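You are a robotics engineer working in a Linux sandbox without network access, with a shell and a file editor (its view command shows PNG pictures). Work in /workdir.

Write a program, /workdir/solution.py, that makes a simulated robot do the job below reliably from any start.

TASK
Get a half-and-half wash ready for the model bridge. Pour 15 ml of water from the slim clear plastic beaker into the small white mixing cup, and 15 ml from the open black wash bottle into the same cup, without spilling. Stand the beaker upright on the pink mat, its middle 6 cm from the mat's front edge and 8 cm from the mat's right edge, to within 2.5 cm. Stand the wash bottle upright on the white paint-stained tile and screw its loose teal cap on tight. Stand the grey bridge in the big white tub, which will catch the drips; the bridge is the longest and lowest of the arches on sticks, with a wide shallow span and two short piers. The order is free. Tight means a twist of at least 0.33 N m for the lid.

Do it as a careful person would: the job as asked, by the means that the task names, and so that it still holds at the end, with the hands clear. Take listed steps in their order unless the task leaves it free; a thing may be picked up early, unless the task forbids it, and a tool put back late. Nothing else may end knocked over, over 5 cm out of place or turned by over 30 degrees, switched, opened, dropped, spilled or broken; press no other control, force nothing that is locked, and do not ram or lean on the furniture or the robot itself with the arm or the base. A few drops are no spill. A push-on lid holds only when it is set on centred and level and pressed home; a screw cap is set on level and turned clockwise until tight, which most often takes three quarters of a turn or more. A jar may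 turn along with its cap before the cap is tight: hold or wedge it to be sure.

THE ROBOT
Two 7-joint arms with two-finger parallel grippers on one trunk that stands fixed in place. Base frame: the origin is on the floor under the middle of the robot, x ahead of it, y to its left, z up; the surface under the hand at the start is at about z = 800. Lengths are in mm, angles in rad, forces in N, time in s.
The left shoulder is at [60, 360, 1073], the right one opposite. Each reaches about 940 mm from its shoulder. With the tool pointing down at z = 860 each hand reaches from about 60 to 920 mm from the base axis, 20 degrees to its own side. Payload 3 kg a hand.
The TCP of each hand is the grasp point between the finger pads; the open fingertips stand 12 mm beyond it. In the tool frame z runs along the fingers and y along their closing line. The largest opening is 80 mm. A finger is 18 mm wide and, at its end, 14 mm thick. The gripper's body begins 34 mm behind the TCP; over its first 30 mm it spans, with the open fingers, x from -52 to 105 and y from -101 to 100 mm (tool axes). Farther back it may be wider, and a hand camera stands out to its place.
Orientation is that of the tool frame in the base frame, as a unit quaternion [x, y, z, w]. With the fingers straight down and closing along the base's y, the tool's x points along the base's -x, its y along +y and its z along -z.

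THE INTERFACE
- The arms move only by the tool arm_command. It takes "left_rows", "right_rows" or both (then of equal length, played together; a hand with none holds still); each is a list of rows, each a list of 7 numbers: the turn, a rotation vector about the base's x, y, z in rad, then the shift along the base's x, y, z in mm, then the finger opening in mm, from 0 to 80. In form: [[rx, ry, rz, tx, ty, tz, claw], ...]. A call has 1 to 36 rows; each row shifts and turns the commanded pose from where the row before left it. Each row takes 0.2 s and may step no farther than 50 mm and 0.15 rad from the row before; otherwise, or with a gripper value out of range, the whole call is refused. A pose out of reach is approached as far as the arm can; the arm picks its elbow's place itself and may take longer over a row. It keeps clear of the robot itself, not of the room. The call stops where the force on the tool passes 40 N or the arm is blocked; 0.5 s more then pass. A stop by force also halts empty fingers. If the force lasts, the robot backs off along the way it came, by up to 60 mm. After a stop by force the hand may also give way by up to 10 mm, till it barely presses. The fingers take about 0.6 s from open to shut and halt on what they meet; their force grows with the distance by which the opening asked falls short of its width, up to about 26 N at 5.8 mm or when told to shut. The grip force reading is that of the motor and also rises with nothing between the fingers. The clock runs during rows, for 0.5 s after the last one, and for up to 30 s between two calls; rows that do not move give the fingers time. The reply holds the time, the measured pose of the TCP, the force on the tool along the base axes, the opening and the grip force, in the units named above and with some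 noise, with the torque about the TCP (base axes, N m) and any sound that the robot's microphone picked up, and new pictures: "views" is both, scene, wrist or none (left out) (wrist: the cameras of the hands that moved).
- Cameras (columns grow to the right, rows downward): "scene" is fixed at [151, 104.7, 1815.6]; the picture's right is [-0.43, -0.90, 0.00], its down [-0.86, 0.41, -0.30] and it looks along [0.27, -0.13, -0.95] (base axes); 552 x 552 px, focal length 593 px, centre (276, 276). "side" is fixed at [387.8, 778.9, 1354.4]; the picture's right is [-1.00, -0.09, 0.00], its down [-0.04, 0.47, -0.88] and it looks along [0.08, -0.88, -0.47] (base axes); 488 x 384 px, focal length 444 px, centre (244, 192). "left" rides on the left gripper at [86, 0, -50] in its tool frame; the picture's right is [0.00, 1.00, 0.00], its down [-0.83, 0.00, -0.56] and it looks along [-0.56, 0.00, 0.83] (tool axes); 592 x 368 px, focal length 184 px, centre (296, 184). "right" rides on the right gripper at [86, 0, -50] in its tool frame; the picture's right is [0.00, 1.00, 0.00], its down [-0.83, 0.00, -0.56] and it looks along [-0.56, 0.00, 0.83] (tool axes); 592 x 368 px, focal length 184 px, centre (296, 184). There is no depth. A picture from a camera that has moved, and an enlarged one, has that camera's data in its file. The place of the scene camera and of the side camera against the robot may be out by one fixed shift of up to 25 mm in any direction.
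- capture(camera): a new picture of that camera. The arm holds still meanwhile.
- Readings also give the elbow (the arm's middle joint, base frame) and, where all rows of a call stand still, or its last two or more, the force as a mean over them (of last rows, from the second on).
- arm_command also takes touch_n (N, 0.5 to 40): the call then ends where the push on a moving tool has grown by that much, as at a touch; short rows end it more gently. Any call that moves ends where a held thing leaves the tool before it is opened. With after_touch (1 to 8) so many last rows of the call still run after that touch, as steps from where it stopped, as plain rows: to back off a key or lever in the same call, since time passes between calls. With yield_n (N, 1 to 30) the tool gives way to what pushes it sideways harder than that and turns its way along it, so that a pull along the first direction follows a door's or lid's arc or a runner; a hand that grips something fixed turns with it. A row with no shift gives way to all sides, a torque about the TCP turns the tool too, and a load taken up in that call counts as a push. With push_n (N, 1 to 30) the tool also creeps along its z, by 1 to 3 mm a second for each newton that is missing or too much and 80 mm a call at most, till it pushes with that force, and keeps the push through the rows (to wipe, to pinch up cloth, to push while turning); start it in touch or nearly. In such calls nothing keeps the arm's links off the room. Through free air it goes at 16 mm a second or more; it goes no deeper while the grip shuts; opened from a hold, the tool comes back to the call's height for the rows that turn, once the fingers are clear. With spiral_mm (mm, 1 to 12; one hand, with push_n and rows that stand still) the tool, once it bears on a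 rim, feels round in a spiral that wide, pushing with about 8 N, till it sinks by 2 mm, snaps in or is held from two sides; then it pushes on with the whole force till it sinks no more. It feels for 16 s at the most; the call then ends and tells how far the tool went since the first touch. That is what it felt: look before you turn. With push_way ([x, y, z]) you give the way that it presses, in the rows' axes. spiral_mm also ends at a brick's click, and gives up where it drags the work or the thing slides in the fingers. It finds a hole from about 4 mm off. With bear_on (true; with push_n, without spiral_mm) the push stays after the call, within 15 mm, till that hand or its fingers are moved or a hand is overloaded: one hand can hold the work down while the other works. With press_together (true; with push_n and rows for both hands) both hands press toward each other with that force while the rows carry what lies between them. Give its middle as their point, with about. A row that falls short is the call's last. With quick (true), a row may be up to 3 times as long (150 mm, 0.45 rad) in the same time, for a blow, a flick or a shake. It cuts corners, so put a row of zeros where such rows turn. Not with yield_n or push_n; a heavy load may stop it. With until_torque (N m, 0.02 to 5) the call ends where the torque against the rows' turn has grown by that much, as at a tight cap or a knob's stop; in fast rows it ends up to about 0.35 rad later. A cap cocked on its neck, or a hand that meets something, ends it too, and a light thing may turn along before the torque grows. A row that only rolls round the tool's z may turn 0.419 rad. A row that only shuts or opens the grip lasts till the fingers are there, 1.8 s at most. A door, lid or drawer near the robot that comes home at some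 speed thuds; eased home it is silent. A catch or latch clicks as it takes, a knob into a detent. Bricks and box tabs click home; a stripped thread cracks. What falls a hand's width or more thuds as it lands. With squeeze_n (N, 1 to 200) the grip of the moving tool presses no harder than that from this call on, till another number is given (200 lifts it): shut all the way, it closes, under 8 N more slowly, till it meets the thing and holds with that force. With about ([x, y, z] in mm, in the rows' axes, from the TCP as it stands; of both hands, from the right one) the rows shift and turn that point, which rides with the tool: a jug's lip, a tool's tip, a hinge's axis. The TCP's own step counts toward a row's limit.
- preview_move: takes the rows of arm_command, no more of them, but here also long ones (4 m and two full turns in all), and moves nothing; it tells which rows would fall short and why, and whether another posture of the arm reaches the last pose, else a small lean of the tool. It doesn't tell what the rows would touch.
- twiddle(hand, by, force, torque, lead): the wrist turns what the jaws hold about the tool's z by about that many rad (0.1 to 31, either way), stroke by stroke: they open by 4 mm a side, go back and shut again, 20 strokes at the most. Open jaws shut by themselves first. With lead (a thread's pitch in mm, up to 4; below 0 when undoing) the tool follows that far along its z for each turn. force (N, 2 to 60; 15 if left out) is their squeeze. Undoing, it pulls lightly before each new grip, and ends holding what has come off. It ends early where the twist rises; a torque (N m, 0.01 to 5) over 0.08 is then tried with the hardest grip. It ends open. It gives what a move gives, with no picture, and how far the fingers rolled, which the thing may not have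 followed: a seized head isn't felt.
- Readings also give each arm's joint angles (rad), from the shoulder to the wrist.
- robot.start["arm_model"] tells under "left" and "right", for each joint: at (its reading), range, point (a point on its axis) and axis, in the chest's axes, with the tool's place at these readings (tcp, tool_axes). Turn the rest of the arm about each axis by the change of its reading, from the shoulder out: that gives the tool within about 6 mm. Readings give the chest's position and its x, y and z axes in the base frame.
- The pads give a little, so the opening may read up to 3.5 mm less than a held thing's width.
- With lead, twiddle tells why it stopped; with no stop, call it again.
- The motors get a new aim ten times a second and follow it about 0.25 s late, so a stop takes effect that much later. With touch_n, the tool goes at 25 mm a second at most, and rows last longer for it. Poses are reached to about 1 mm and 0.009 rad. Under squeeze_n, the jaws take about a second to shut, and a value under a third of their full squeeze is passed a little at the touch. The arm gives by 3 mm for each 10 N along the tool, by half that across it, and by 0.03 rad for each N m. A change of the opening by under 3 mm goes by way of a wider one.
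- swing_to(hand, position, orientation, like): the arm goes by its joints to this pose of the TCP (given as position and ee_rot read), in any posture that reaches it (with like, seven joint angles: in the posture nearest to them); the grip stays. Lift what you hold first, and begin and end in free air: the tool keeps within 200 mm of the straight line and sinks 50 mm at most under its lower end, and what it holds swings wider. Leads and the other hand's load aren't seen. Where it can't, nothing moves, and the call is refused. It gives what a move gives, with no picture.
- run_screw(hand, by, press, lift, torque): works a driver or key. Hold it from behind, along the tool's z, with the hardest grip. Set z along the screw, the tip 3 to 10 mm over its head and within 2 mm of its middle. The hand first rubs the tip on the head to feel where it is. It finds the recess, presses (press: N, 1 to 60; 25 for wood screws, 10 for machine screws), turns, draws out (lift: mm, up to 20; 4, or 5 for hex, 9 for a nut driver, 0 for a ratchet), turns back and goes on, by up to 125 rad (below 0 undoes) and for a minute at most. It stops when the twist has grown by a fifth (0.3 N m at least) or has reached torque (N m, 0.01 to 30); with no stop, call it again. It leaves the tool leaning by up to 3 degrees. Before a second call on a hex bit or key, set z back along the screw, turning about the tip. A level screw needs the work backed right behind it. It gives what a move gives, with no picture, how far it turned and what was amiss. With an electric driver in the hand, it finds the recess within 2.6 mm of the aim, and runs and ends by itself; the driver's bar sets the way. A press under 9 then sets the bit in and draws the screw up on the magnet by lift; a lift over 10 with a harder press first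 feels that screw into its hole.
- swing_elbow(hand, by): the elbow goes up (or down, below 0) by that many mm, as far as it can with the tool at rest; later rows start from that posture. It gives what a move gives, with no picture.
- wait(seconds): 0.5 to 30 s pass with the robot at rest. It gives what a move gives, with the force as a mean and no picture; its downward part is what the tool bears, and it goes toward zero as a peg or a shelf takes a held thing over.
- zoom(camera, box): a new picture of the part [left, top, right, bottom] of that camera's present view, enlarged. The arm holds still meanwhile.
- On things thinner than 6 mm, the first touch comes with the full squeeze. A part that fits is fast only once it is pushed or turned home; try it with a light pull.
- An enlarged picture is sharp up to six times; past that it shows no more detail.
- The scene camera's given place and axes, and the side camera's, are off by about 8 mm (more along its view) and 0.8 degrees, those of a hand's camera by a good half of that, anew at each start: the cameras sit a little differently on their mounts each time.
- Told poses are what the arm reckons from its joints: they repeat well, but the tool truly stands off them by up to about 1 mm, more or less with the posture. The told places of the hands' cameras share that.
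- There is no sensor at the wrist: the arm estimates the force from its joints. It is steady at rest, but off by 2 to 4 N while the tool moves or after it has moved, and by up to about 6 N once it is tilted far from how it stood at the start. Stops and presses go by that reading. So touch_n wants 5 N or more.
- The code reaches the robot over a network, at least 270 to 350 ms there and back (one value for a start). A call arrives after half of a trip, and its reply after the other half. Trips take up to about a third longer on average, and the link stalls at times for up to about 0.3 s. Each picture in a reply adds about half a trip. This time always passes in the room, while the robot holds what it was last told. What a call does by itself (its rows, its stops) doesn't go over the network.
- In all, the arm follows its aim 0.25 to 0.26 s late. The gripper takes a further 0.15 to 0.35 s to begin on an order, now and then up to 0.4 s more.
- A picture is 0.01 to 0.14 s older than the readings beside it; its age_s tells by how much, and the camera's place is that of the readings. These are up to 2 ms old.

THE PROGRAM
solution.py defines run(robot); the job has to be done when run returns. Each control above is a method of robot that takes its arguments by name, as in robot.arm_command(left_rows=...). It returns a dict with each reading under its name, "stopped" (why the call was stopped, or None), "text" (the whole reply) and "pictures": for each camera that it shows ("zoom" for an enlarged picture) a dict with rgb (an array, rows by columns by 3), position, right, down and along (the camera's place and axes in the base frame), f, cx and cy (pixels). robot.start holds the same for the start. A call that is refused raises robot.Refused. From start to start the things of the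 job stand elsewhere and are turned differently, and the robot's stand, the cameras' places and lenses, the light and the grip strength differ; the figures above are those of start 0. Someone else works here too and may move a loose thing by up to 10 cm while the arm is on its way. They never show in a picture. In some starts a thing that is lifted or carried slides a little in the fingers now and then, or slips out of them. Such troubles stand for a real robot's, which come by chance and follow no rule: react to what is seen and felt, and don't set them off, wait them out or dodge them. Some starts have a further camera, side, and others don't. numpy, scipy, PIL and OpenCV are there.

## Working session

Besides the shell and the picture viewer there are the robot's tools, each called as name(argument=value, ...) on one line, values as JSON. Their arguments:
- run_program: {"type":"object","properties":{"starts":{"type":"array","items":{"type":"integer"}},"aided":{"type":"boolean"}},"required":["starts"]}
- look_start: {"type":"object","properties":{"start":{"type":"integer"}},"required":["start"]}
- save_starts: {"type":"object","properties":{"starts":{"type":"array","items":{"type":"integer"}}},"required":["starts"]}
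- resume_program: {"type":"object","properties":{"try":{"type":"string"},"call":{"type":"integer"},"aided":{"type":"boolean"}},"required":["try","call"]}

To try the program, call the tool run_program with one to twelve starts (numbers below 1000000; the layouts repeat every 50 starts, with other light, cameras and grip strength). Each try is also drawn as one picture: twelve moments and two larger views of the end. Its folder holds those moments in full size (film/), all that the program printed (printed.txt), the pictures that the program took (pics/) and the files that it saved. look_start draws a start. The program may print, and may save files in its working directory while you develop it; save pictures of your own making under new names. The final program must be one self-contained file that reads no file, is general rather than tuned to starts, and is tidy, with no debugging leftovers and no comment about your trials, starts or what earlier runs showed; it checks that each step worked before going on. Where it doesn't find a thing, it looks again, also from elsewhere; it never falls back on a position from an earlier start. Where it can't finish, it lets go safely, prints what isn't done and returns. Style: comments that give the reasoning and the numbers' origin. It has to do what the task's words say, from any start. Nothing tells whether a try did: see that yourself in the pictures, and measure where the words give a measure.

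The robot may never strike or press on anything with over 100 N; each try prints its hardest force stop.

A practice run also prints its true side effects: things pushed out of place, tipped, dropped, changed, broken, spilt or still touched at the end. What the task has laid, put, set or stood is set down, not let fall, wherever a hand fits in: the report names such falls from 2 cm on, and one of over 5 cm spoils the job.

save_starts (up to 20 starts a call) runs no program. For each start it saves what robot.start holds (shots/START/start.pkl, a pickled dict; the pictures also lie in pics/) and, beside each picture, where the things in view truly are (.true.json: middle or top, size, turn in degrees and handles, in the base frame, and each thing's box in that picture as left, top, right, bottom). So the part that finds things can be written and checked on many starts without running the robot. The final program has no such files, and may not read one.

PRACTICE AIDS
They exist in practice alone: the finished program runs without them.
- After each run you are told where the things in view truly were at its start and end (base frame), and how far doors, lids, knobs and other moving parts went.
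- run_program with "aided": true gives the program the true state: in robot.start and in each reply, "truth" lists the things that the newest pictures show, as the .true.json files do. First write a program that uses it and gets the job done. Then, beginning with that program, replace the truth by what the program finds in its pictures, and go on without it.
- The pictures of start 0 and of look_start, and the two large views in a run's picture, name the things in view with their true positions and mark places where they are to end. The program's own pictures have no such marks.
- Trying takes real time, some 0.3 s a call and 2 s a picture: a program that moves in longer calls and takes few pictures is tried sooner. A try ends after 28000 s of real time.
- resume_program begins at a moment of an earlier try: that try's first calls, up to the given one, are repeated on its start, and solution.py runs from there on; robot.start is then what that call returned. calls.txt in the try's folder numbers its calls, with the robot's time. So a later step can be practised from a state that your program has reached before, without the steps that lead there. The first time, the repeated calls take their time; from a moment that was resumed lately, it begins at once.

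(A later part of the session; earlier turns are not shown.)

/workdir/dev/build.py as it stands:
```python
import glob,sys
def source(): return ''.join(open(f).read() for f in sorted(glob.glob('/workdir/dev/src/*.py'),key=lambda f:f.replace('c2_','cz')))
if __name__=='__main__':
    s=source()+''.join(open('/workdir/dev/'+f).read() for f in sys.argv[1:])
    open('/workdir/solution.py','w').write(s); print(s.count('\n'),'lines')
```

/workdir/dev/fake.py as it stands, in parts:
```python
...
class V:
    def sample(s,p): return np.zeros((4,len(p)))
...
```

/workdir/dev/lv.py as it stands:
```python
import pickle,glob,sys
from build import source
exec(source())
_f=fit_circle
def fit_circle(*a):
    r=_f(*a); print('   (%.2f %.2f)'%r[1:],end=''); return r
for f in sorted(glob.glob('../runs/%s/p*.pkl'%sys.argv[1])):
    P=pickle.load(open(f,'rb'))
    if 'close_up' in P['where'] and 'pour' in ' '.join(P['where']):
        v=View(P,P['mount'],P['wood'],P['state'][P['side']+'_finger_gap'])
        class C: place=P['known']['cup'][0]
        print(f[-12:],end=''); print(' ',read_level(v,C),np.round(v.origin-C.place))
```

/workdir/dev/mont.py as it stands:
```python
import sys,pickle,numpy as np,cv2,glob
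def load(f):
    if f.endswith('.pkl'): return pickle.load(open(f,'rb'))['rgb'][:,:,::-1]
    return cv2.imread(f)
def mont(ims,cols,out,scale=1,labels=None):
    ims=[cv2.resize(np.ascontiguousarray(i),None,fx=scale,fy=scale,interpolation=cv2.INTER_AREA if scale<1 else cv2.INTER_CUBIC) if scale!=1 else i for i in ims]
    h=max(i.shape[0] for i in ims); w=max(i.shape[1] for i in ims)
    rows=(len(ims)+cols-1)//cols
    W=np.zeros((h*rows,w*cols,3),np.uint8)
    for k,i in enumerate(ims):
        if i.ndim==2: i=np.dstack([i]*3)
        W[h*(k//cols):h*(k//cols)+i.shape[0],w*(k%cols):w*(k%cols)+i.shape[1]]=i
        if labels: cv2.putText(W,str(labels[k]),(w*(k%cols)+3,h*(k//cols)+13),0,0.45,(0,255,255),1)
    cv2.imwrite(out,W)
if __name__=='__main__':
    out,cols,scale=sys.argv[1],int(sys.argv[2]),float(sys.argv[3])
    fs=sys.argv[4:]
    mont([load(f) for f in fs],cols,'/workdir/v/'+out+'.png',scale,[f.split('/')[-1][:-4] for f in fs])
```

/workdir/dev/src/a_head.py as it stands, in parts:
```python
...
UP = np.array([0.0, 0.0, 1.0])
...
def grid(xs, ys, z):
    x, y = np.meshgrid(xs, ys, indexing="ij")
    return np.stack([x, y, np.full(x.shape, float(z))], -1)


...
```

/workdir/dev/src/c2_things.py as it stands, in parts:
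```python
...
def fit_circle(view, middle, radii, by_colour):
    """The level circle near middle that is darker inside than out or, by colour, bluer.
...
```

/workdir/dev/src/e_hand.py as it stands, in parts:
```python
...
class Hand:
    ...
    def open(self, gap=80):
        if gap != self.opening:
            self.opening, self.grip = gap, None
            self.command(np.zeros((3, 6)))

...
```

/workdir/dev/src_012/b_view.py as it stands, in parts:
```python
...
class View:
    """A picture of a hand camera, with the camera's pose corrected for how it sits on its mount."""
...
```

run_program(starts=[152,154,155,156,158,159,162,164,165,166], aided=true)

```text
start 152: the program ran to its end; ended at 494 s after 212 calls; force stops 0; side effects: none; picture: runs/016_start152/film.png
truly, at the start (base frame, mm): water beaker middle [405.0, -203.0, 836.0], turned 138.0 degrees; mixing cup middle [344.0, -345.0, 821.0], turned -110.0 degrees; craft mat middle [850.0, -30.0, 792.0], turned -90.0 degrees; wash bottle middle [375.0, -99.0, 845.0], turned -34.0 degrees; palette tile middle [466.0, 53.0, 803.0], turned -166.0 degrees; low model bridge arch middle [821.0, 109.0, 810.0], turned -104.0 degrees; slop tub middle [424.0, 275.0, 840.0], turned 176.0 degrees; booth fan switch middle [756.0, 92.0, 1181.0], turned to -24.0 degrees (shut -24.0, open 24.0); booth light switch middle [770.0, 38.0, 1181.0], turned to 24.0 degrees (shut -24.0, open 24.0); right-hand stone wing wall middle [645.0, -82.0, 806.0], turned -88.0 degrees; left-hand brick wing wall middle [782.0, 274.0, 811.0], turned -121.0 degrees; left-hand brick wing wall middle [645.0, -224.0, 806.0], turned -87.0 degrees; flat paintbrush middle [705.0, -390.0, 806.0], turned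 86.0 degrees; left-hand stone wing wall middle [737.0, 335.0, 811.0], turned -85.0 degrees; left-hand stone wing wall middle [789.0, -77.0, 806.0], turned -94.0 degrees; right-hand brick wing wall middle [640.0, -154.0, 806.0], turned -93.0 degrees
truly, at the end (base frame, mm): water beaker middle [609.0, -418.0, 838.0], turned -58.0 degrees; mixing cup middle [344.0, -345.0, 821.0], turned -110.0 degrees; craft mat middle [850.0, -30.0, 792.0], turned -90.0 degrees; wash bottle middle [467.0, 55.0, 852.0], turned 162.0 degrees; palette tile middle [466.0, 53.0, 803.0], turned -166.0 degrees; low model bridge arch middle [431.0, 229.0, 860.0], turned 50.0 degrees; slop tub middle [424.0, 275.0, 840.0], turned 176.0 degrees; small spray bottle trigger middle [651.0, 800.0, 980.0], turned to -0.0 degrees (shut 0.0, open 20.0); small spray bottle middle [620.0, 800.0, 912.0], turned -180.0 degrees
truly, parts that move: booth fan switch turns from -24 (shut) to 24 (open) degrees: -24 at the start, -24 to -24 on the way, -24 at the end; booth light switch turns from -24 (shut) to 24 (open) degrees: 24 at the start, 24 to 24 on the way, 24 at the end; airbrush trigger slides from 0 (shut) to 4 (open) mm: -0 at the start, -0 to -0 on the way, -0 at the end; small spray bottle trigger turns from 0 (shut) to 20 (open) degrees: -0 at the start, -0 to -0 on the way, -0 at the end
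dip bottle 72.38 8.67
dip bottle 74.13 13.17
dip bottle 74.14 14.19
dip bottle 74.25 14.32
dip beaker 51.39 3.19
dip beaker 56.42 10.01
dip beaker 57.88 12.84
dip beaker 58.41 15.32
seat [-9.4]
stroke [   0.3   -1.2  -10.9 -135.2   -0.3]
stroke [   1.3   -0.2  -12.6 -134.7   -0.2]
stroke [   1.1   -1.   -12.5 -135.    -0.1]
foot -0.07110953
Trouble: the capped bottle is not between the fingers
twists [0.2 0.6 0.7]

start 154: the program ran to its end; ended at 386 s after 169 calls; force stops 0; side effects: none; picture: runs/016_start154/film.png
truly, at the start (base frame, mm): water beaker middle [449.0, -124.0, 836.0], turned -132.0 degrees; mixing cup middle [552.0, -215.0, 821.0], turned -74.0 degrees; craft mat middle [900.0, 70.0, 792.0], turned -90.0 degrees; wash bottle middle [417.0, -19.0, 845.0], turned 96.0 degrees; palette tile middle [539.0, 134.0, 803.0], turned 76.0 degrees; low model bridge arch middle [872.0, 209.0, 810.0], turned -104.0 degrees; slop tub middle [547.0, 412.0, 840.0], turned 135.0 degrees; lid middle [420.0, 220.0, 808.0], turned -90.0 degrees; booth fan switch middle [806.0, 192.0, 1181.0], turned to -24.0 degrees (shut -24.0, open 24.0); booth light switch middle [820.0, 138.0, 1181.0], turned to 24.0 degrees (shut -24.0, open 24.0); flat paintbrush middle [755.0, -290.0, 806.0], turned 86.0 degrees; left-hand brick wing wall middle [695.0, -124.0, 806.0], turned -87.0 degrees
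truly, at the end (base frame, mm): water beaker middle [661.0, -319.0, 838.0], turned 153.0 degrees; mixing cup middle [552.0, -215.0, 821.0], turned -74.0 degrees; craft mat middle [900.0, 70.0, 792.0], turned -90.0 degrees; wash bottle middle [540.0, 134.0, 852.0], turned -31.0 degrees; palette tile middle [539.0, 134.0, 803.0], turned 76.0 degrees; low model bridge arch middle [534.0, 448.0, 860.0], turned -117.0 degrees; slop tub middle [547.0, 412.0, 840.0], turned 135.0 degrees
truly, parts that move: booth fan switch turns from -24 (shut) to 24 (open) degrees: -24 at the start, -24 to -24 on the way, -24 at the end; booth light switch turns from -24 (shut) to 24 (open) degrees: 24 at the start, 24 to 24 on the way, 24 at the end
dip bottle 72.38 5.62
dip bottle 75.67 None
dip bottle 74.66 21.59
dip beaker 51.39 -0.83
dip beaker 58.93 16.61
seat [-9.5]
stroke [   0.9   -0.8  -11.1 -134.8   -0.1]
stroke [   0.4    0.7  -12.2 -135.2   -0.1]
stroke [   1.    -0.9  -12.2 -135.1   -0.3]
foot -0.051556278
twists [0.5 0.8]

start 155: the program ran to its end; ended at 613 s after 257 calls; force stops 0; side effects: none; picture: runs/016_start155/film.png
truly, at the start (base frame, mm): water beaker middle [393.0, -92.0, 836.0], turned 89.0 degrees; mixing cup middle [415.0, -283.0, 821.0], turned 15.0 degrees; craft mat middle [850.0, 20.0, 792.0], turned -90.0 degrees; wash bottle middle [531.0, 191.0, 845.0], turned -9.0 degrees; palette tile middle [395.0, 36.0, 803.0], turned -151.0 degrees; low model bridge arch middle [821.0, 159.0, 810.0], turned -104.0 degrees; slop tub middle [346.0, 346.0, 840.0], turned 79.0 degrees; booth fan switch middle [756.0, 142.0, 1181.0], turned to -24.0 degrees (shut -24.0, open 24.0); booth light switch middle [770.0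, 88.0, 1181.0], turned to 24.0 degrees (shut -24.0, open 24.0); left-hand brick wing wall middle [645.0, -174.0, 806.0], turned -87.0 degrees; right-hand brick wing wall middle [640.0, -105.0, 806.0], turned -93.0 degrees; lid middle [370.0, 170.0, 808.0], turned -90.0 degrees; flat paintbrush middle [705.0, -340.0, 806.0], turned 86.0 degrees; right-hand stone wing wall middle [645.0, -32.0, 806.0], turned -88.0 degrees; mixing cup middle [760.0, -390.0, 823.0], turned -70.0 degrees
truly, at the end (base frame, mm): water beaker middle [610.0, -368.0, 838.0], turned -166.0 degrees; mixing cup middle [415.0, -283.0, 821.0], turned 15.0 degrees; craft mat middle [850.0, 20.0, 792.0], turned -90.0 degrees; wash bottle middle [394.0, 36.0, 852.0], turned -5.0 degrees; palette tile middle [395.0, 36.0, 803.0], turned -151.0 degrees; low model bridge arch middle [307.0, 323.0, 860.0], turned -17.0 degrees; slop tub middle [346.0, 346.0, 840.0], turned 79.0 degrees; sponge middle [595.0, 650.0, 816.0]
truly, parts that move: booth fan switch turns from -24 (shut) to 24 (open) degrees: -24 at the start, -24 to -24 on the way, -24 at the end; booth light switch turns from -24 (shut) to 24 (open) degrees: 24 at the start, 24 to 24 on the way, 24 at the end; airbrush trigger slides from 0 (shut) to 4 (open) mm: -0 at the start, -0 to -0 on the way, -0 at the end
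dip bottle 72.38 7.15
dip bottle 74.89 13.5
dip bottle 74.46 14.7
dip beaker 51.39 4.03
dip beaker 55.91 11.48
dip beaker 56.55 13.87
dip beaker 56.48 13.89
dip beaker 57.78 17.16
Trouble: the cap does not sink over the bottle's neck
seat [-8.6]
stroke [   0.8   -0.5  -10.  -134.9   -0.2]
stroke [   0.4   -0.9  -11.3 -135.1    0.3]
stroke [   1.3   -0.2  -12.  -134.9    0.6]
foot -0.04570394
twists [0.6 0.8]

start 156: the program ran to its end; ended at 408 s after 169 calls; force stops 0; side effects: none; picture: runs/016_start156/film.png
truly, at the start (base frame, mm): water beaker middle [442.0, -125.0, 836.0], turned 78.0 degrees; mixing cup middle [379.0, -287.0, 821.0], turned -20.0 degrees; craft mat middle [900.0, 20.0, 792.0], turned -90.0 degrees; wash bottle middle [555.0, -75.0, 845.0], turned -109.0 degrees; palette tile middle [467.0, 88.0, 803.0], turned -92.0 degrees; low model bridge arch middle [871.0, 159.0, 810.0], turned -104.0 degrees; slop tub middle [519.0, 403.0, 840.0], turned 27.0 degrees; booth fan switch middle [806.0, 142.0, 1181.0], turned to -24.0 degrees (shut -24.0, open 24.0); booth light switch middle [820.0, 88.0, 1181.0], turned to 24.0 degrees (shut -24.0, open 24.0); flat paintbrush middle [755.0, -340.0, 806.0], turned 86.0 degrees; left-hand brick wing wall middle [695.0, -174.0, 806.0], turned -87.0 degrees; mixing cup middle [810.0, -390.0, 823.0], turned -70.0 degrees; lid middle [420.0, 170.0, 808.0], turned -90.0 degrees; right-hand brick wing wall middle [690.0, -104.0, 806.0], turned -93.0 degrees; airbrush trigger middle [717.0, 550.0, 893.0], slid to -0.0 (shut 0.0, open 4.0); left-hand stone wing wall middle [787.0, 385.0, 811.0], turned -85.0 degrees
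truly, at the end (base frame, mm): water beaker middle [660.0, -369.0, 838.0], turned -117.0 degrees; mixing cup middle [379.0, -287.0, 821.0], turned -20.0 degrees; craft mat middle [900.0, 20.0, 792.0], turned -90.0 degrees; wash bottle middle [467.0, 90.0, 852.0], turned -121.0 degrees; palette tile middle [467.0, 88.0, 803.0], turned -92.0 degrees; low model bridge arch middle [566.0, 404.0, 860.0], turned 134.0 degrees; slop tub middle [519.0, 403.0, 840.0], turned 27.0 degrees
truly, parts that move: booth fan switch turns from -24 (shut) to 24 (open) degrees: -24 at the start, -24 to -24 on the way, -24 at the end; booth light switch turns from -24 (shut) to 24 (open) degrees: 24 at the start, 24 to 24 on the way, 24 at the end; airbrush trigger slides from 0 (shut) to 4 (open) mm: -0 at the start, -0 to -0 on the way, -0 at the end
dip bottle 72.38 6.81
dip bottle 75.06 14.58
dip beaker 51.39 6.34
dip beaker 54.6 12.72
dip beaker 54.63 15.38
seat [-9.4]
stroke [   0.3   -0.7  -10.4 -135.1    0. ]
stroke [  -0.7   -1.2  -12.  -135.2   -0.3]
stroke [   0.4   -1.2  -12.6 -135.2   -0.2]
foot -0.12710491
twists [0.3 0.3]

start 158: the program ran to its end; ended at 420 s after 174 calls; force stops 0; side effects: none; picture: runs/016_start158/film.png
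truly, at the start (base frame, mm): water beaker middle [564.0, -507.0, 836.0], turned -122.0 degrees; mixing cup middle [488.0, -134.0, 821.0], turned -47.0 degrees; craft mat middle [850.0, 20.0, 792.0], turned -90.0 degrees; wash bottle middle [331.0, 71.0, 845.0], turned -24.0 degrees; palette tile middle [491.0, 160.0, 805.0], turned -167.0 degrees; low model bridge arch middle [821.0, 159.0, 810.0], turned -104.0 degrees; slop tub middle [434.0, 320.0, 840.0], turned -87.0 degrees; booth fan switch middle [756.0, 142.0, 1181.0], turned to -24.0 degrees (shut -24.0, open 24.0); booth light switch middle [770.0, 88.0, 1181.0], turned to 24.0 degrees (shut -24.0, open 24.0); left-hand brick wing wall middle [645.0, -174.0, 806.0], turned -87.0 degrees; flat paintbrush middle [705.0, -340.0, 806.0], turned 86.0 degrees; right-hand brick wing wall middle [640.0, -105.0, 806.0], turned -93.0 degrees; mixing cup middle [760.0, -390.0, 823.0], turned -70.0 degrees; right-hand stone wing wall middle [645.0, -32.0, 806.0], turned -88.0 degrees; airbrush trigger middle [667.0, 550.0, 893.0], slid to -0.0 (shut 0.0, open 4.0); left-hand brick wing wall middle [792.0, -188.0, 806.0], turned -92.0 degrees
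truly, at the end (base frame, mm): water beaker middle [611.0, -370.0, 838.0], turned 59.0 degrees; mixing cup middle [488.0, -134.0, 821.0], turned -47.0 degrees; craft mat middle [850.0, 20.0, 792.0], turned -90.0 degrees; wash bottle middle [496.0, 146.0, 853.0], turned 170.0 degrees; palette tile middle [491.0, 160.0, 805.0], turned -167.0 degrees; low model bridge arch middle [447.0, 278.0, 860.0], turned 59.0 degrees; slop tub middle [434.0, 320.0, 840.0], turned -87.0 degrees; sponge middle [595.0, 650.0, 816.0]
truly, parts that move: booth fan switch turns from -24 (shut) to 24 (open) degrees: -24 at the start, -24 to -24 on the way, -24 at the end; booth light switch turns from -24 (shut) to 24 (open) degrees: 24 at the start, 24 to 24 on the way, 24 at the end; airbrush trigger slides from 0 (shut) to 4 (open) mm: -0 at the start, -0 to -0 on the way, -0 at the end; second bench drawer unit drawer slides from 0 (shut) to 475 (open) mm: 0 at the start, 0 to 0 on the way, 0 at the end
dip bottle 72.38 5.0
dip bottle 75.99 13.08
dip bottle 75.66 14.06
dip bottle 75.9 14.35
dip beaker 51.39 5.9
dip beaker 54.84 14.72
seat [-0.6 -0.4 -9.7]
stroke [   1.1   -0.   -11.  -135.4    0.1]
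stroke [   0.6   -0.1  -12.3 -135.1   -0.4]
stroke [  -0.3   -0.1  -13.1 -135.1   -0.1]
foot -0.046429437
twists [0.4 0.7]

start 159: the program ran to its end; ended at 406 s after 171 calls; force stops 0; side effects: none; picture: runs/016_start159/film.png
truly, at the start (base frame, mm): water beaker middle [420.0, -363.0, 836.0], turned 41.0 degrees; mixing cup middle [367.0, -260.0, 821.0], turned -153.0 degrees; craft mat middle [850.0, 20.0, 792.0], turned -90.0 degrees; wash bottle middle [329.0, -103.0, 845.0], turned 108.0 degrees; palette tile middle [378.0, 8.0, 803.0], turned -149.0 degrees; low model bridge arch middle [821.0, 159.0, 810.0], turned -104.0 degrees; slop tub middle [452.0, 288.0, 840.0], turned 154.0 degrees; booth fan switch middle [756.0, 142.0, 1181.0], turned to -24.0 degrees (shut -24.0, open 24.0); booth light switch middle [770.0, 88.0, 1181.0], turned to 24.0 degrees (shut -24.0, open 24.0); flat paintbrush middle [705.0, -340.0, 806.0], turned 86.0 degrees; mixing cup middle [760.0, -390.0, 823.0], turned -70.0 degrees; left-hand brick wing wall middle [645.0, -174.0, 806.0], turned -87.0 degrees; left-hand brick wing wall middle [782.0, 323.0, 811.0], turned -121.0 degrees; rinse jar middle [810.0, -520.0, 842.0], turned -90.0 degrees; left-hand stone wing wall middle [737.0, 385.0, 811.0], turned -85.0 degrees; right-hand brick wing wall middle [640.0, -105.0, 806.0], turned -93.0 degrees
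truly, at the end (base frame, mm): water beaker middle [611.0, -371.0, 838.0], turned 134.0 degrees; mixing cup middle [367.0, -260.0, 821.0], turned -153.0 degrees; craft mat middle [850.0, 20.0, 792.0], turned -90.0 degrees; wash bottle middle [376.0, 9.0, 852.0], turned -31.0 degrees; palette tile middle [378.0, 8.0, 803.0], turned -149.0 degrees; low model bridge arch middle [483.0, 257.0, 860.0], turned 88.0 degrees; slop tub middle [452.0, 288.0, 840.0], turned 153.0 degrees
truly, parts that move: booth fan switch turns from -24 (shut) to 24 (open) degrees: -24 at the start, -24 to -24 on the way, -24 at the end; booth light switch turns from -24 (shut) to 24 (open) degrees: 24 at the start, 24 to 24 on the way, 24 at the end; airbrush trigger slides from 0 (shut) to 4 (open) mm: -0 at the start, -0 to -0 on the way, -0 at the end; top bench drawer unit drawer slides from 0 (shut) to 475 (open) mm: 0 at the start, 0 to 0 on the way, 0 at the end
dip bottle 72.38 None
dip bottle 79.61 24.44
dip beaker 51.39 4.11
dip beaker 55.86 9.73
dip beaker 57.6 12.4
dip beaker 58.43 15.87
seat [-10.2]
stroke [  -0.3   -0.9  -11.3 -134.7   -0.1]
stroke [   0.8   -1.2  -12.6 -134.9    0. ]
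stroke [  -0.5   -2.1  -13.4 -134.9    0.1]
foot -0.08555247
twists [0.4 0.8]

start 162: the program ran to its end; ended at 430 s after 177 calls; force stops 0; side effects: none; picture: runs/016_start162/film.png
truly, at the start (base frame, mm): water beaker middle [380.0, -390.0, 836.0], turned 107.0 degrees; mixing cup middle [484.0, -358.0, 821.0], turned 82.0 degrees; craft mat middle [850.0, -80.0, 792.0], turned -90.0 degrees; wash bottle middle [389.0, -109.0, 845.0], turned -51.0 degrees; palette tile middle [389.0, -218.0, 803.0], turned 68.0 degrees; low model bridge arch middle [821.0, 59.0, 810.0], turned -104.0 degrees; slop tub middle [341.0, 324.0, 840.0], turned 96.0 degrees; booth fan switch middle [756.0, 42.0, 1181.0], turned to -24.0 degrees (shut -24.0, open 24.0); booth light switch middle [770.0, -12.0, 1181.0], turned to 24.0 degrees (shut -24.0, open 24.0); left-hand brick wing wall middle [645.0, -274.0, 806.0], turned -87.0 degrees; lid middle [370.0, 70.0, 808.0], turned -90.0 degrees; left-hand brick wing wall middle [782.0, 224.0, 811.0], turned -121.0 degrees; flat paintbrush middle [705.0, -440.0, 806.0], turned 86.0 degrees; right-hand stone wing wall middle [645.0, -132.0, 806.0], turned -88.0 degrees; right-hand brick wing wall middle [640.0, -204.0, 806.0], turned -93.0 degrees; left-hand stone wing wall middle [737.0, 285.0, 811.0], turned -85.0 degrees
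truly, at the end (base frame, mm): water beaker middle [609.0, -470.0, 838.0], turned 76.0 degrees; mixing cup middle [484.0, -358.0, 821.0], turned 83.0 degrees; craft mat middle [850.0, -80.0, 792.0], turned -90.0 degrees; wash bottle middle [376.0, -223.0, 852.0], turned 120.0 degrees; palette tile middle [389.0, -218.0, 803.0], turned 68.0 degrees; low model bridge arch middle [321.0, 293.0, 860.0], turned 2.0 degrees; slop tub middle [347.0, 324.0, 840.0], turned 97.0 degrees
truly, parts that move: booth fan switch turns from -24 (shut) to 24 (open) degrees: -24 at the start, -24 to -24 on the way, -24 at the end; booth light switch turns from -24 (shut) to 24 (open) degrees: 24 at the start, 24 to 24 on the way, 24 at the end; airbrush trigger slides from 0 (shut) to 4 (open) mm: -0 at the start, -0 to -0 on the way, -0 at the end; small spray bottle trigger turns from 0 (shut) to 20 (open) degrees: -0 at the start, -0 to -0 on the way, -0 at the end
dip bottle 72.38 5.22
dip bottle 75.87 13.67
dip bottle 75.14 None
dip beaker 51.39 None
dip beaker 54.79 11.73
dip beaker 55.48 13.69
dip beaker 55.66 14.93
seat [-0.4 -9.9]
stroke [   0.3   -0.5  -11.1 -135.2   -0.1]
stroke [   1.5   -0.7  -13.1 -135.3    0.3]
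stroke [   0.    -2.4  -13.6 -135.     0. ]
foot -0.07515578
twists [0.6 0.9]

start 164: the program ran to its end; ended at 560 s after 243 calls; force stops 0; side effects: none; picture: runs/016_start164/film.png
truly, at the start (base frame, mm): water beaker middle [388.0, -282.0, 836.0], turned -29.0 degrees; mixing cup middle [561.0, -260.0, 821.0], turned 177.0 degrees; craft mat middle [900.0, 170.0, 792.0], turned -90.0 degrees; wash bottle middle [521.0, 222.0, 845.0], turned -52.0 degrees; palette tile middle [444.0, 6.0, 803.0], turned -106.0 degrees; low model bridge arch middle [872.0, 309.0, 810.0], turned -104.0 degrees; slop tub middle [419.0, 472.0, 840.0], turned -174.0 degrees; booth fan switch middle [806.0, 292.0, 1181.0], turned to -24.0 degrees (shut -24.0, open 24.0); flat paintbrush middle [755.0, -190.0, 806.0], turned 86.0 degrees; left-hand brick wing wall middle [695.0, -24.0, 806.0], turned -87.0 degrees; booth light switch middle [820.0, 238.0, 1181.0], turned to 24.0 degrees (shut -24.0, open 24.0); mixing cup middle [810.0, -240.0, 823.0], turned -70.0 degrees; lid middle [420.0, 320.0, 808.0], turned -90.0 degrees; right-hand brick wing wall middle [690.0, 45.0, 806.0], turned -93.0 degrees; left-hand brick wing wall middle [842.0, -38.0, 806.0], turned -92.0 degrees; rinse jar middle [860.0, -370.0, 842.0], turned -90.0 degrees
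truly, at the end (base frame, mm): water beaker middle [662.0, -220.0, 838.0], turned 76.0 degrees; mixing cup middle [561.0, -260.0, 821.0], turned 177.0 degrees; craft mat middle [900.0, 170.0, 792.0], turned -90.0 degrees; wash bottle middle [445.0, 5.0, 852.0], turned 161.0 degrees; palette tile middle [444.0, 6.0, 803.0], turned -106.0 degrees; low model bridge arch middle [442.0, 443.0, 859.0], turned 76.0 degrees; slop tub middle [420.0, 475.0, 840.0], turned -172.0 degrees
truly, parts that move: booth fan switch turns from -24 (shut) to 24 (open) degrees: -24 at the start, -24 to -24 on the way, -24 at the end; booth light switch turns from -24 (shut) to 24 (open) degrees: 24 at the start, 24 to 24 on the way, 24 at the end; top bench drawer unit drawer slides from 0 (shut) to 475 (open) mm: 0 at the start, 0 to 0 on the way, 0 at the end
dip bottle 72.38 4.88
dip bottle 76.05 None
dip bottle 75.04 None
dip beaker 51.39 16.4
Trouble: the cap does not sink over the bottle's neck
seat [-10.]
stroke [   0.2   -1.7  -11.6 -134.7   -0.2]
stroke [   0.6   -0.8  -13.2 -135.     0. ]
stroke [   1.     0.1  -12.7 -134.8   -0.2]
foot -0.103779286
twists [0.4 0.4]

start 165: the program ran to its end; ended at 402 s after 168 calls; force stops 0; side effects: none; picture: runs/016_start165/film.png
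truly, at the start (base frame, mm): water beaker middle [563.0, -257.0, 836.0], turned 9.0 degrees; mixing cup middle [431.0, -153.0, 821.0], turned -61.0 degrees; craft mat middle [900.0, 20.0, 792.0], turned -90.0 degrees; wash bottle middle [484.0, 83.0, 845.0], turned -39.0 degrees; palette tile middle [426.0, -35.0, 803.0], turned 101.0 degrees; low model bridge arch middle [871.0, 159.0, 810.0], turned -104.0 degrees; slop tub middle [439.0, 459.0, 840.0], turned -78.0 degrees; lid middle [420.0, 170.0, 808.0], turned -90.0 degrees; booth fan switch middle [806.0, 142.0, 1181.0], turned to -24.0 degrees (shut -24.0, open 24.0); booth light switch middle [820.0, 88.0, 1181.0], turned to 24.0 degrees (shut -24.0, open 24.0); left-hand brick wing wall middle [695.0, -174.0, 806.0], turned -87.0 degrees; right-hand brick wing wall middle [690.0, -104.0, 806.0], turned -93.0 degrees; flat paintbrush middle [755.0, -340.0, 806.0], turned 86.0 degrees; right-hand stone wing wall middle [695.0, -32.0, 806.0], turned -88.0 degrees
truly, at the end (base frame, mm): water beaker middle [661.0, -369.0, 838.0], turned -51.0 degrees; mixing cup middle [431.0, -153.0, 821.0], turned -61.0 degrees; craft mat middle [900.0, 20.0, 792.0], turned -90.0 degrees; wash bottle middle [434.0, -29.0, 852.0], turned 60.0 degrees; palette tile middle [426.0, -35.0, 803.0], turned 101.0 degrees; low model bridge arch middle [478.0, 440.0, 860.0], turned 107.0 degrees; slop tub middle [439.0, 459.0, 840.0], turned -78.0 degrees
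truly, parts that move: booth fan switch turns from -24 (shut) to 24 (open) degrees: -24 at the start, -24 to -24 on the way, -24 at the end; booth light switch turns from -24 (shut) to 24 (open) degrees: 24 at the start, 24 to 24 on the way, 24 at the end; airbrush trigger slides from 0 (shut) to 4 (open) mm: -0 at the start, -0 to -0 on the way, -0 at the end; small spray bottle trigger turns from 0 (shut) to 20 (open) degrees: -0 at the start, -0 to -0 on the way, -0 at the end
dip bottle 72.38 7.62
dip bottle 74.66 14.48
dip beaker 51.39 4.65
dip beaker 55.55 14.97
seat [-9.9]
stroke [   0.9   -0.1  -11.4 -134.9   -0.2]
stroke [   0.6   -0.4  -13.7 -135.     0.1]
stroke [   0.2    0.1  -14.5 -135.     0.3]
foot -0.07353106
twists [0.6 0.6]

start 166: the program ran to its end; ended at 616 s after 265 calls; force stops 0; side effects: none; picture: runs/016_start166/film.png
truly, at the start (base frame, mm): water beaker middle [320.0, -275.0, 836.0], turned 173.0 degrees; mixing cup middle [511.0, -197.0, 821.0], turned -69.0 degrees; craft mat middle [850.0, 20.0, 792.0], turned -90.0 degrees; wash bottle middle [340.0, -186.0, 845.0], turned -163.0 degrees; palette tile middle [402.0, -76.0, 803.0], turned -155.0 degrees; low model bridge arch middle [821.0, 159.0, 810.0], turned -104.0 degrees; slop tub middle [402.0, 315.0, 840.0], turned -90.0 degrees; left-hand brick wing wall middle [782.0, 323.0, 811.0], turned -121.0 degrees; right-hand stone wing wall middle [645.0, -32.0, 806.0], turned -88.0 degrees; left-hand stone wing wall middle [737.0, 385.0, 811.0], turned -85.0 degrees; stone tunnel portal middle [928.0, 255.0, 833.0], turned -92.0 degrees; left-hand stone wing wall middle [789.0, -27.0, 806.0], turned -94.0 degrees; flat paintbrush middle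 [705.0, -340.0, 806.0], turned 86.0 degrees; right-hand brick wing wall middle [640.0, -105.0, 806.0], turned -93.0 degrees; lid middle [370.0, 170.0, 808.0], turned -90.0 degrees; brick tunnel portal middle [866.0, 362.0, 817.0], turned -63.0 degrees
truly, at the end (base frame, mm): water beaker middle [608.0, -370.0, 838.0], turned 51.0 degrees; mixing cup middle [511.0, -197.0, 821.0], turned -69.0 degrees; craft mat middle [850.0, 20.0, 792.0], turned -90.0 degrees; wash bottle middle [433.0, 72.0, 845.0], turned -173.0 degrees; palette tile middle [402.0, -76.0, 803.0], turned -155.0 degrees; low model bridge arch middle [380.0, 284.0, 859.0], turned 1.0 degrees; slop tub middle [406.0, 314.0, 840.0], turned -88.0 degrees
truly, parts that move: airbrush trigger slides from 0 (shut) to 4 (open) mm: -0 at the start, -0 to -0 on the way, -0 at the end; small spray bottle trigger turns from 0 (shut) to 20 (open) degrees: -0 at the start, -0 to -0 on the way, -0 at the end
dip bottle 72.38 3.86
dip bottle 76.59 13.38
dip bottle 75.97 13.93
dip bottle 76.53 14.44
dip beaker 51.39 11.9
dip beaker 51.44 None
Trouble: the cap does not sink over the bottle's neck
seat [-9.3]
stroke [   1.3   -1.2  -10.8 -135.1   -0.1]
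stroke [   1.2   -0.4  -11.9 -135.     0.1]
stroke [   0.    -1.   -11.9 -134.9   -0.2]
Trouble: the cap is not between the fingers
Trouble: the cap is not in sight
Trouble: the cap is not in sight
Not done: cap the bottle and stand it on the tile
```

```bash
cd /workdir/dev && python3 lv.py '016*' | cut -c1-100 | sed 's/\(\.[0-9][0-9]\)[0-9]*/\1/g' && cat > cups.py <<'EOF'
import pickle,sys,glob,cv2
from mont import mont
ims=[];tags=[]
for pat in sys.argv[1:]:
  for f in sorted(glob.glob('../runs/%s/p*.pkl'%pat)):
    P=pickle.load(open(f,'rb'))
    if 'close_up' in P['where']: ims.append(cv2.resize(P['rgb'][:,:,::-1],(250,250),interpolation=cv2.INTER_AREA)); tags.append(f.split('start')[1][:-4])
mont(ims,7,'../v/p.png',1,tags)
EOF
python3 cups.py 016_start154 016_start159 016_start162 016_start164 016_start166
```

```text
152/p040.pkl   (23.92 0.40)   (13.92 0.86)  8.67 [ -8.  -2. 143.]
152/p042.pkl   (23.95 0.40)   (14.97 0.80)  13.16 [ -7.  -1. 143.]
152/p044.pkl   (23.94 0.40)   (15.19 0.80)  14.19 [ -8.  -2. 143.]
152/p046.pkl   (23.92 0.39)   (15.23 0.82)  14.31 [ -7.  -2. 143.]
152/p070.pkl   (24.03 0.36)   (16.32 0.18)  17.52 [  5.   2. 156.]
152/p072.pkl   (23.99 0.36)   (17.82 0.20)  24.34 [  7.   1. 157.]
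152/p074.pkl   (24.02 0.36)   (18.47 0.18)  27.16 [  6.   2. 157.]
152/p076.pkl   (23.99 0.36)   (19.01 0.13)  29.65 [  6.   2. 157.]
154/p040.pkl   (24.05 0.40)   (13.48 0.68)  5.61 [  1. -11. 150.]
154/p042.pkl   (23.99 0.40)   (16.88 0.28)  None [  2. -11. 149.]
154/p045.pkl   (23.97 0.40)   (17.06 0.58)  21.59 [  2. -11. 150.]
154/p068.pkl   (24.06 0.37)   (17.21 0.19)  20.78 [ -0.  -6. 164.]
154/p070.pkl   (24.05 0.38)   (21.01 2.48)  38.21 [ -1.  -6. 163.]
155/p040.pkl   (24.03 0.42)   (13.47 0.72)  7.13 [  3.  -5. 138.]
155/p042.pkl   (24.01 0.42)   (14.92 0.63)  13.50 [  4.  -4. 138.]
155/p044.pkl   (24.03 0.42)   (15.23 0.67)  14.69 [  3.  -5. 139.]
155/p070.pkl   (24.03 0.40)   (16.51 0.25)  18.73 [  6.   0. 152.]
155/p072.pkl   (24.06 0.39)   (18.20 0.24)  26.19 [  7.   0. 152.]
155/p074.pkl   (24.05 0.39)   (18.74 0.20)  28.57 [  6.   0. 152.]
155/p076.pkl   (24.08 0.40)   (18.77 0.16)  28.61 [  7.   1. 152.]
155/p078.pkl   (24.02 0.40)   (19.46 0.17)  31.85 [  7.  -0. 152.]
156/p041.pkl   (24.09 0.42)   (13.71 0.79)  6.81 [-11.  -8. 148.]
156/p043.pkl   (24.04 0.42)   (15.44 0.72)  14.57 [-10.  -9. 147.]
156/p067.pkl   (24.04 0.46)   (17.19 2.00)  20.91 [ -2.  -2. 162.]
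156/p069.pkl   (24.09 0.44)   (18.63 2.20)  27.29 [ -1.  -2. 162.]
156/p071.pkl   (24.06 0.43)   (19.19 2.38)  29.96 [ -2.  -2. 162.]
158/p040.pkl   (24.07 0.42)   (13.16 0.83)  4.99 [  3. -11. 144.]
158/p042.pkl   (24.09 0.41)   (15.02 0.58)  13.07 [  2. -12. 143.]
158/p044.pkl   (24.14 0.42)   (15.27 0.57)  14.05 [  3. -12. 143.]
158/p046.pkl   (24.11 0.42)   (15.31 0.60)  14.34 [  3. -12. 143.]
158/p069.pkl   (24.17 0.36)   (17.05 0.18)  20.24 [  0.  -0. 158.]
158/p071.pkl   (24.09 0.36)   (18.96 2.37)  29.06 [  1.  -0. 158.]
159/p040.pkl   (24.07 0.43)   (12.85 0.28)  None [  3.  -8. 144.]
159/p043.pkl   (24.06 0.42)   (17.67 0.53)  24.43 [  3.  -8. 145.]
159/p066.pkl   (24.03 0.39)   (18.81 0.89)  28.57 [  5.   1. 158.]
159/p068.pkl   (24.01 0.38)   (20.06 0.84)  34.18 [  6.   2. 159.]
159/p070.pkl   (24.04 0.39)   (20.67 0.13)  36.84 [  5.   1. 158.]
159/p072.pkl   (24.06 0.39)   (21.48 0.11)  40.31 [  5.   2. 159.]
162/p039.pkl   (23.86 0.41)   (13.43 0.90)  5.22 [ -4. -10. 154.]
162/p041.pkl   (23.86 0.41)   (15.32 0.66)  13.67 [ -3. -10. 154.]
162/p043.pkl   (23.85 0.42)   (16.72 0.00)  None [ -3. -11. 154.]
162/p066.pkl   (23.89 0.40)   (18.31 0.00)  None [  2.  -5. 168.]
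162/p069.pkl   (23.87 0.41)   (18.40 0.24)  26.61 [  2.  -5. 168.]
162/p071.pkl   (23.90 0.39)   (18.84 0.20)  28.60 [  2.  -5. 167.]
162/p073.pkl   (23.85 0.39)   (19.06 0.18)  29.84 [  3.  -5. 167.]
164/p040.pkl   (23.97 0.46)   (13.55 0.67)  4.86 [  4.  -8. 160.]
164/p042.pkl   (23.97 0.45)   (17.02 0.00)  None [  3. -10. 160.]
164/p045.pkl   (24.02 0.45)   (17.70 0.00)  None [  4.  -8. 161.]
164/p068.pkl   (23.97 0.37)   (19.54 0.53)  31.34 [  5.   4. 174.]
165/p040.pkl   (24.08 0.40)   (13.94 0.91)  7.62 [ -3.   7. 149.]
165/p042.pkl   (24.05 0.41)   (15.49 0.78)  14.46 [ -3.   7. 149.]
165/p065.pkl   (24.09 0.36)   (16.87 0.19)  19.16 [  6.  -3. 164.]
165/p067.pkl   (24.08 0.37)   (19.11 2.23)  29.47 [  7.  -3. 163.]
166/p039.pkl   (24.14 0.41)   (13.30 0.80)  3.86 [ -1. -11. 157.]
166/p041.pkl   (24.12 0.41)   (15.43 0.71)  13.41 [ -1. -12. 155.]
166/p043.pkl   (24.09 0.40)   (15.53 0.67)  13.93 [ -0. -11. 155.]
166/p045.pkl   (24.12 0.41)   (15.65 0.61)  14.43 [ -0. -10. 155.]
166/p068.pkl   (24.17 0.38)   (18.57 0.49)  26.29 [  2.  -4. 170.]
166/p070.pkl   (24.15 0.38)   (18.72 0.26)  None [  1.  -5. 170.]
```

View /workdir/v/p.png

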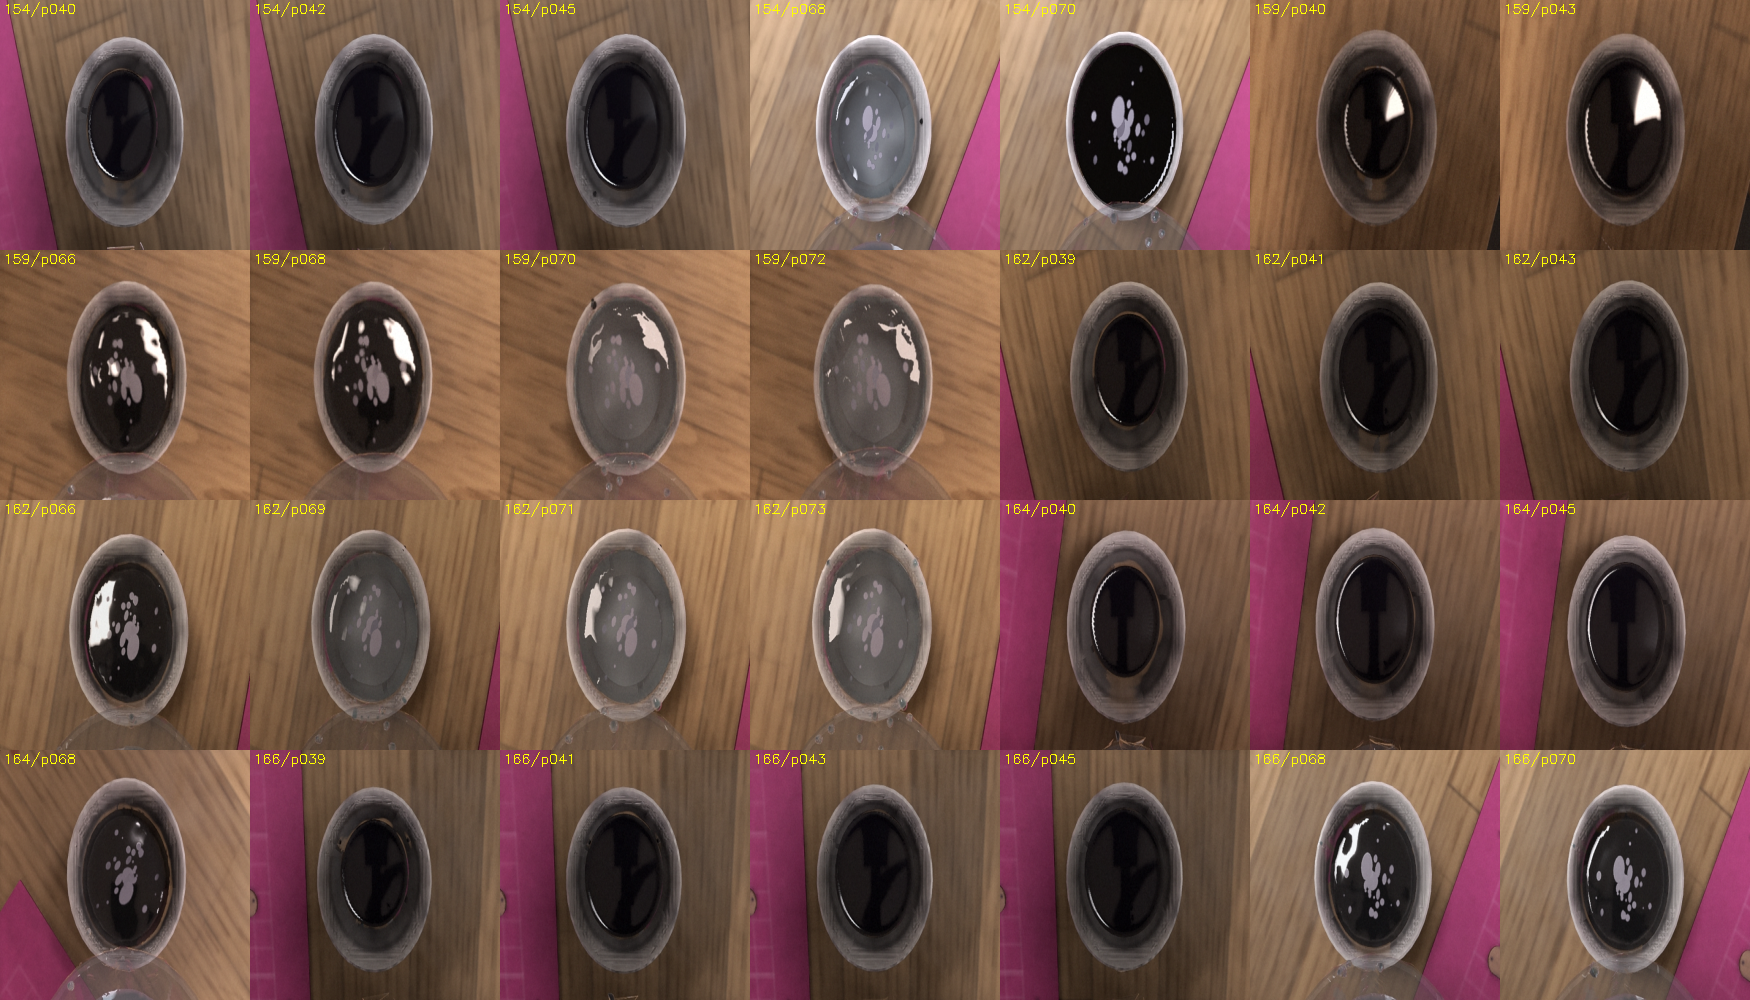

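```bash
cd /workdir/dev && cat > pol.py <<'EOF'
import pickle,sys,glob,cv2
from build import source
exec(source())
from mont import mont
ims=[]
for tag in sys.argv[1:]:
    s,n=tag.split('/'); d=sorted(glob.glob('../runs/*_start%s/p%s.pkl'%(s,n)))[-1]; P=pickle.load(open(d,'rb'))
    v=View(P,P['mount'],P['wood'],P['state'][P['side']+'_finger_gap'])
    rim,_,_=fit_circle(v,P['known']['cup'][0]+42*UP,np.arange(21,28,.1),True)
    g=np.linspace(-25,25,430); l=v.sample(rim+grid(g,g,0))[0]
    lo,hi=np.percentile(l,[1,97]); ims.append(cv2.applyColorMap(np.uint8(np.clip((l-lo)/(hi-lo),0,1)*255),cv2.COLORMAP_TURBO))
    print(tag,P['rgb'].shape,round(lo,2),round(hi,2))
mont(ims,4,'../v/p.png',1,sys.argv[1:])
EOF
python3 pol.py 154/040 154/042 159/040 159/043 162/043 162/066 164/042 164/068 166/068 166/070 159/066 162/069
```

```text
154/040 (368, 592, 3) 2.6 4.99
154/042 (368, 592, 3) 2.51 4.94
159/040 (368, 592, 3) 1.92 4.83
159/043 (368, 592, 3) 2.03 5.22
162/043 (368, 592, 3) 2.08 4.74
162/066 (368, 592, 3) 2.8 5.43
164/042 (368, 592, 3) 2.3 4.98
164/068 (368, 592, 3) 0.0 4.98
166/068 (368, 592, 3) 3.02 5.26
166/070 (368, 592, 3) 3.03 5.2
159/066 (368, 592, 3) 2.74 5.2
162/069 (368, 592, 3) 3.8 4.96
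```

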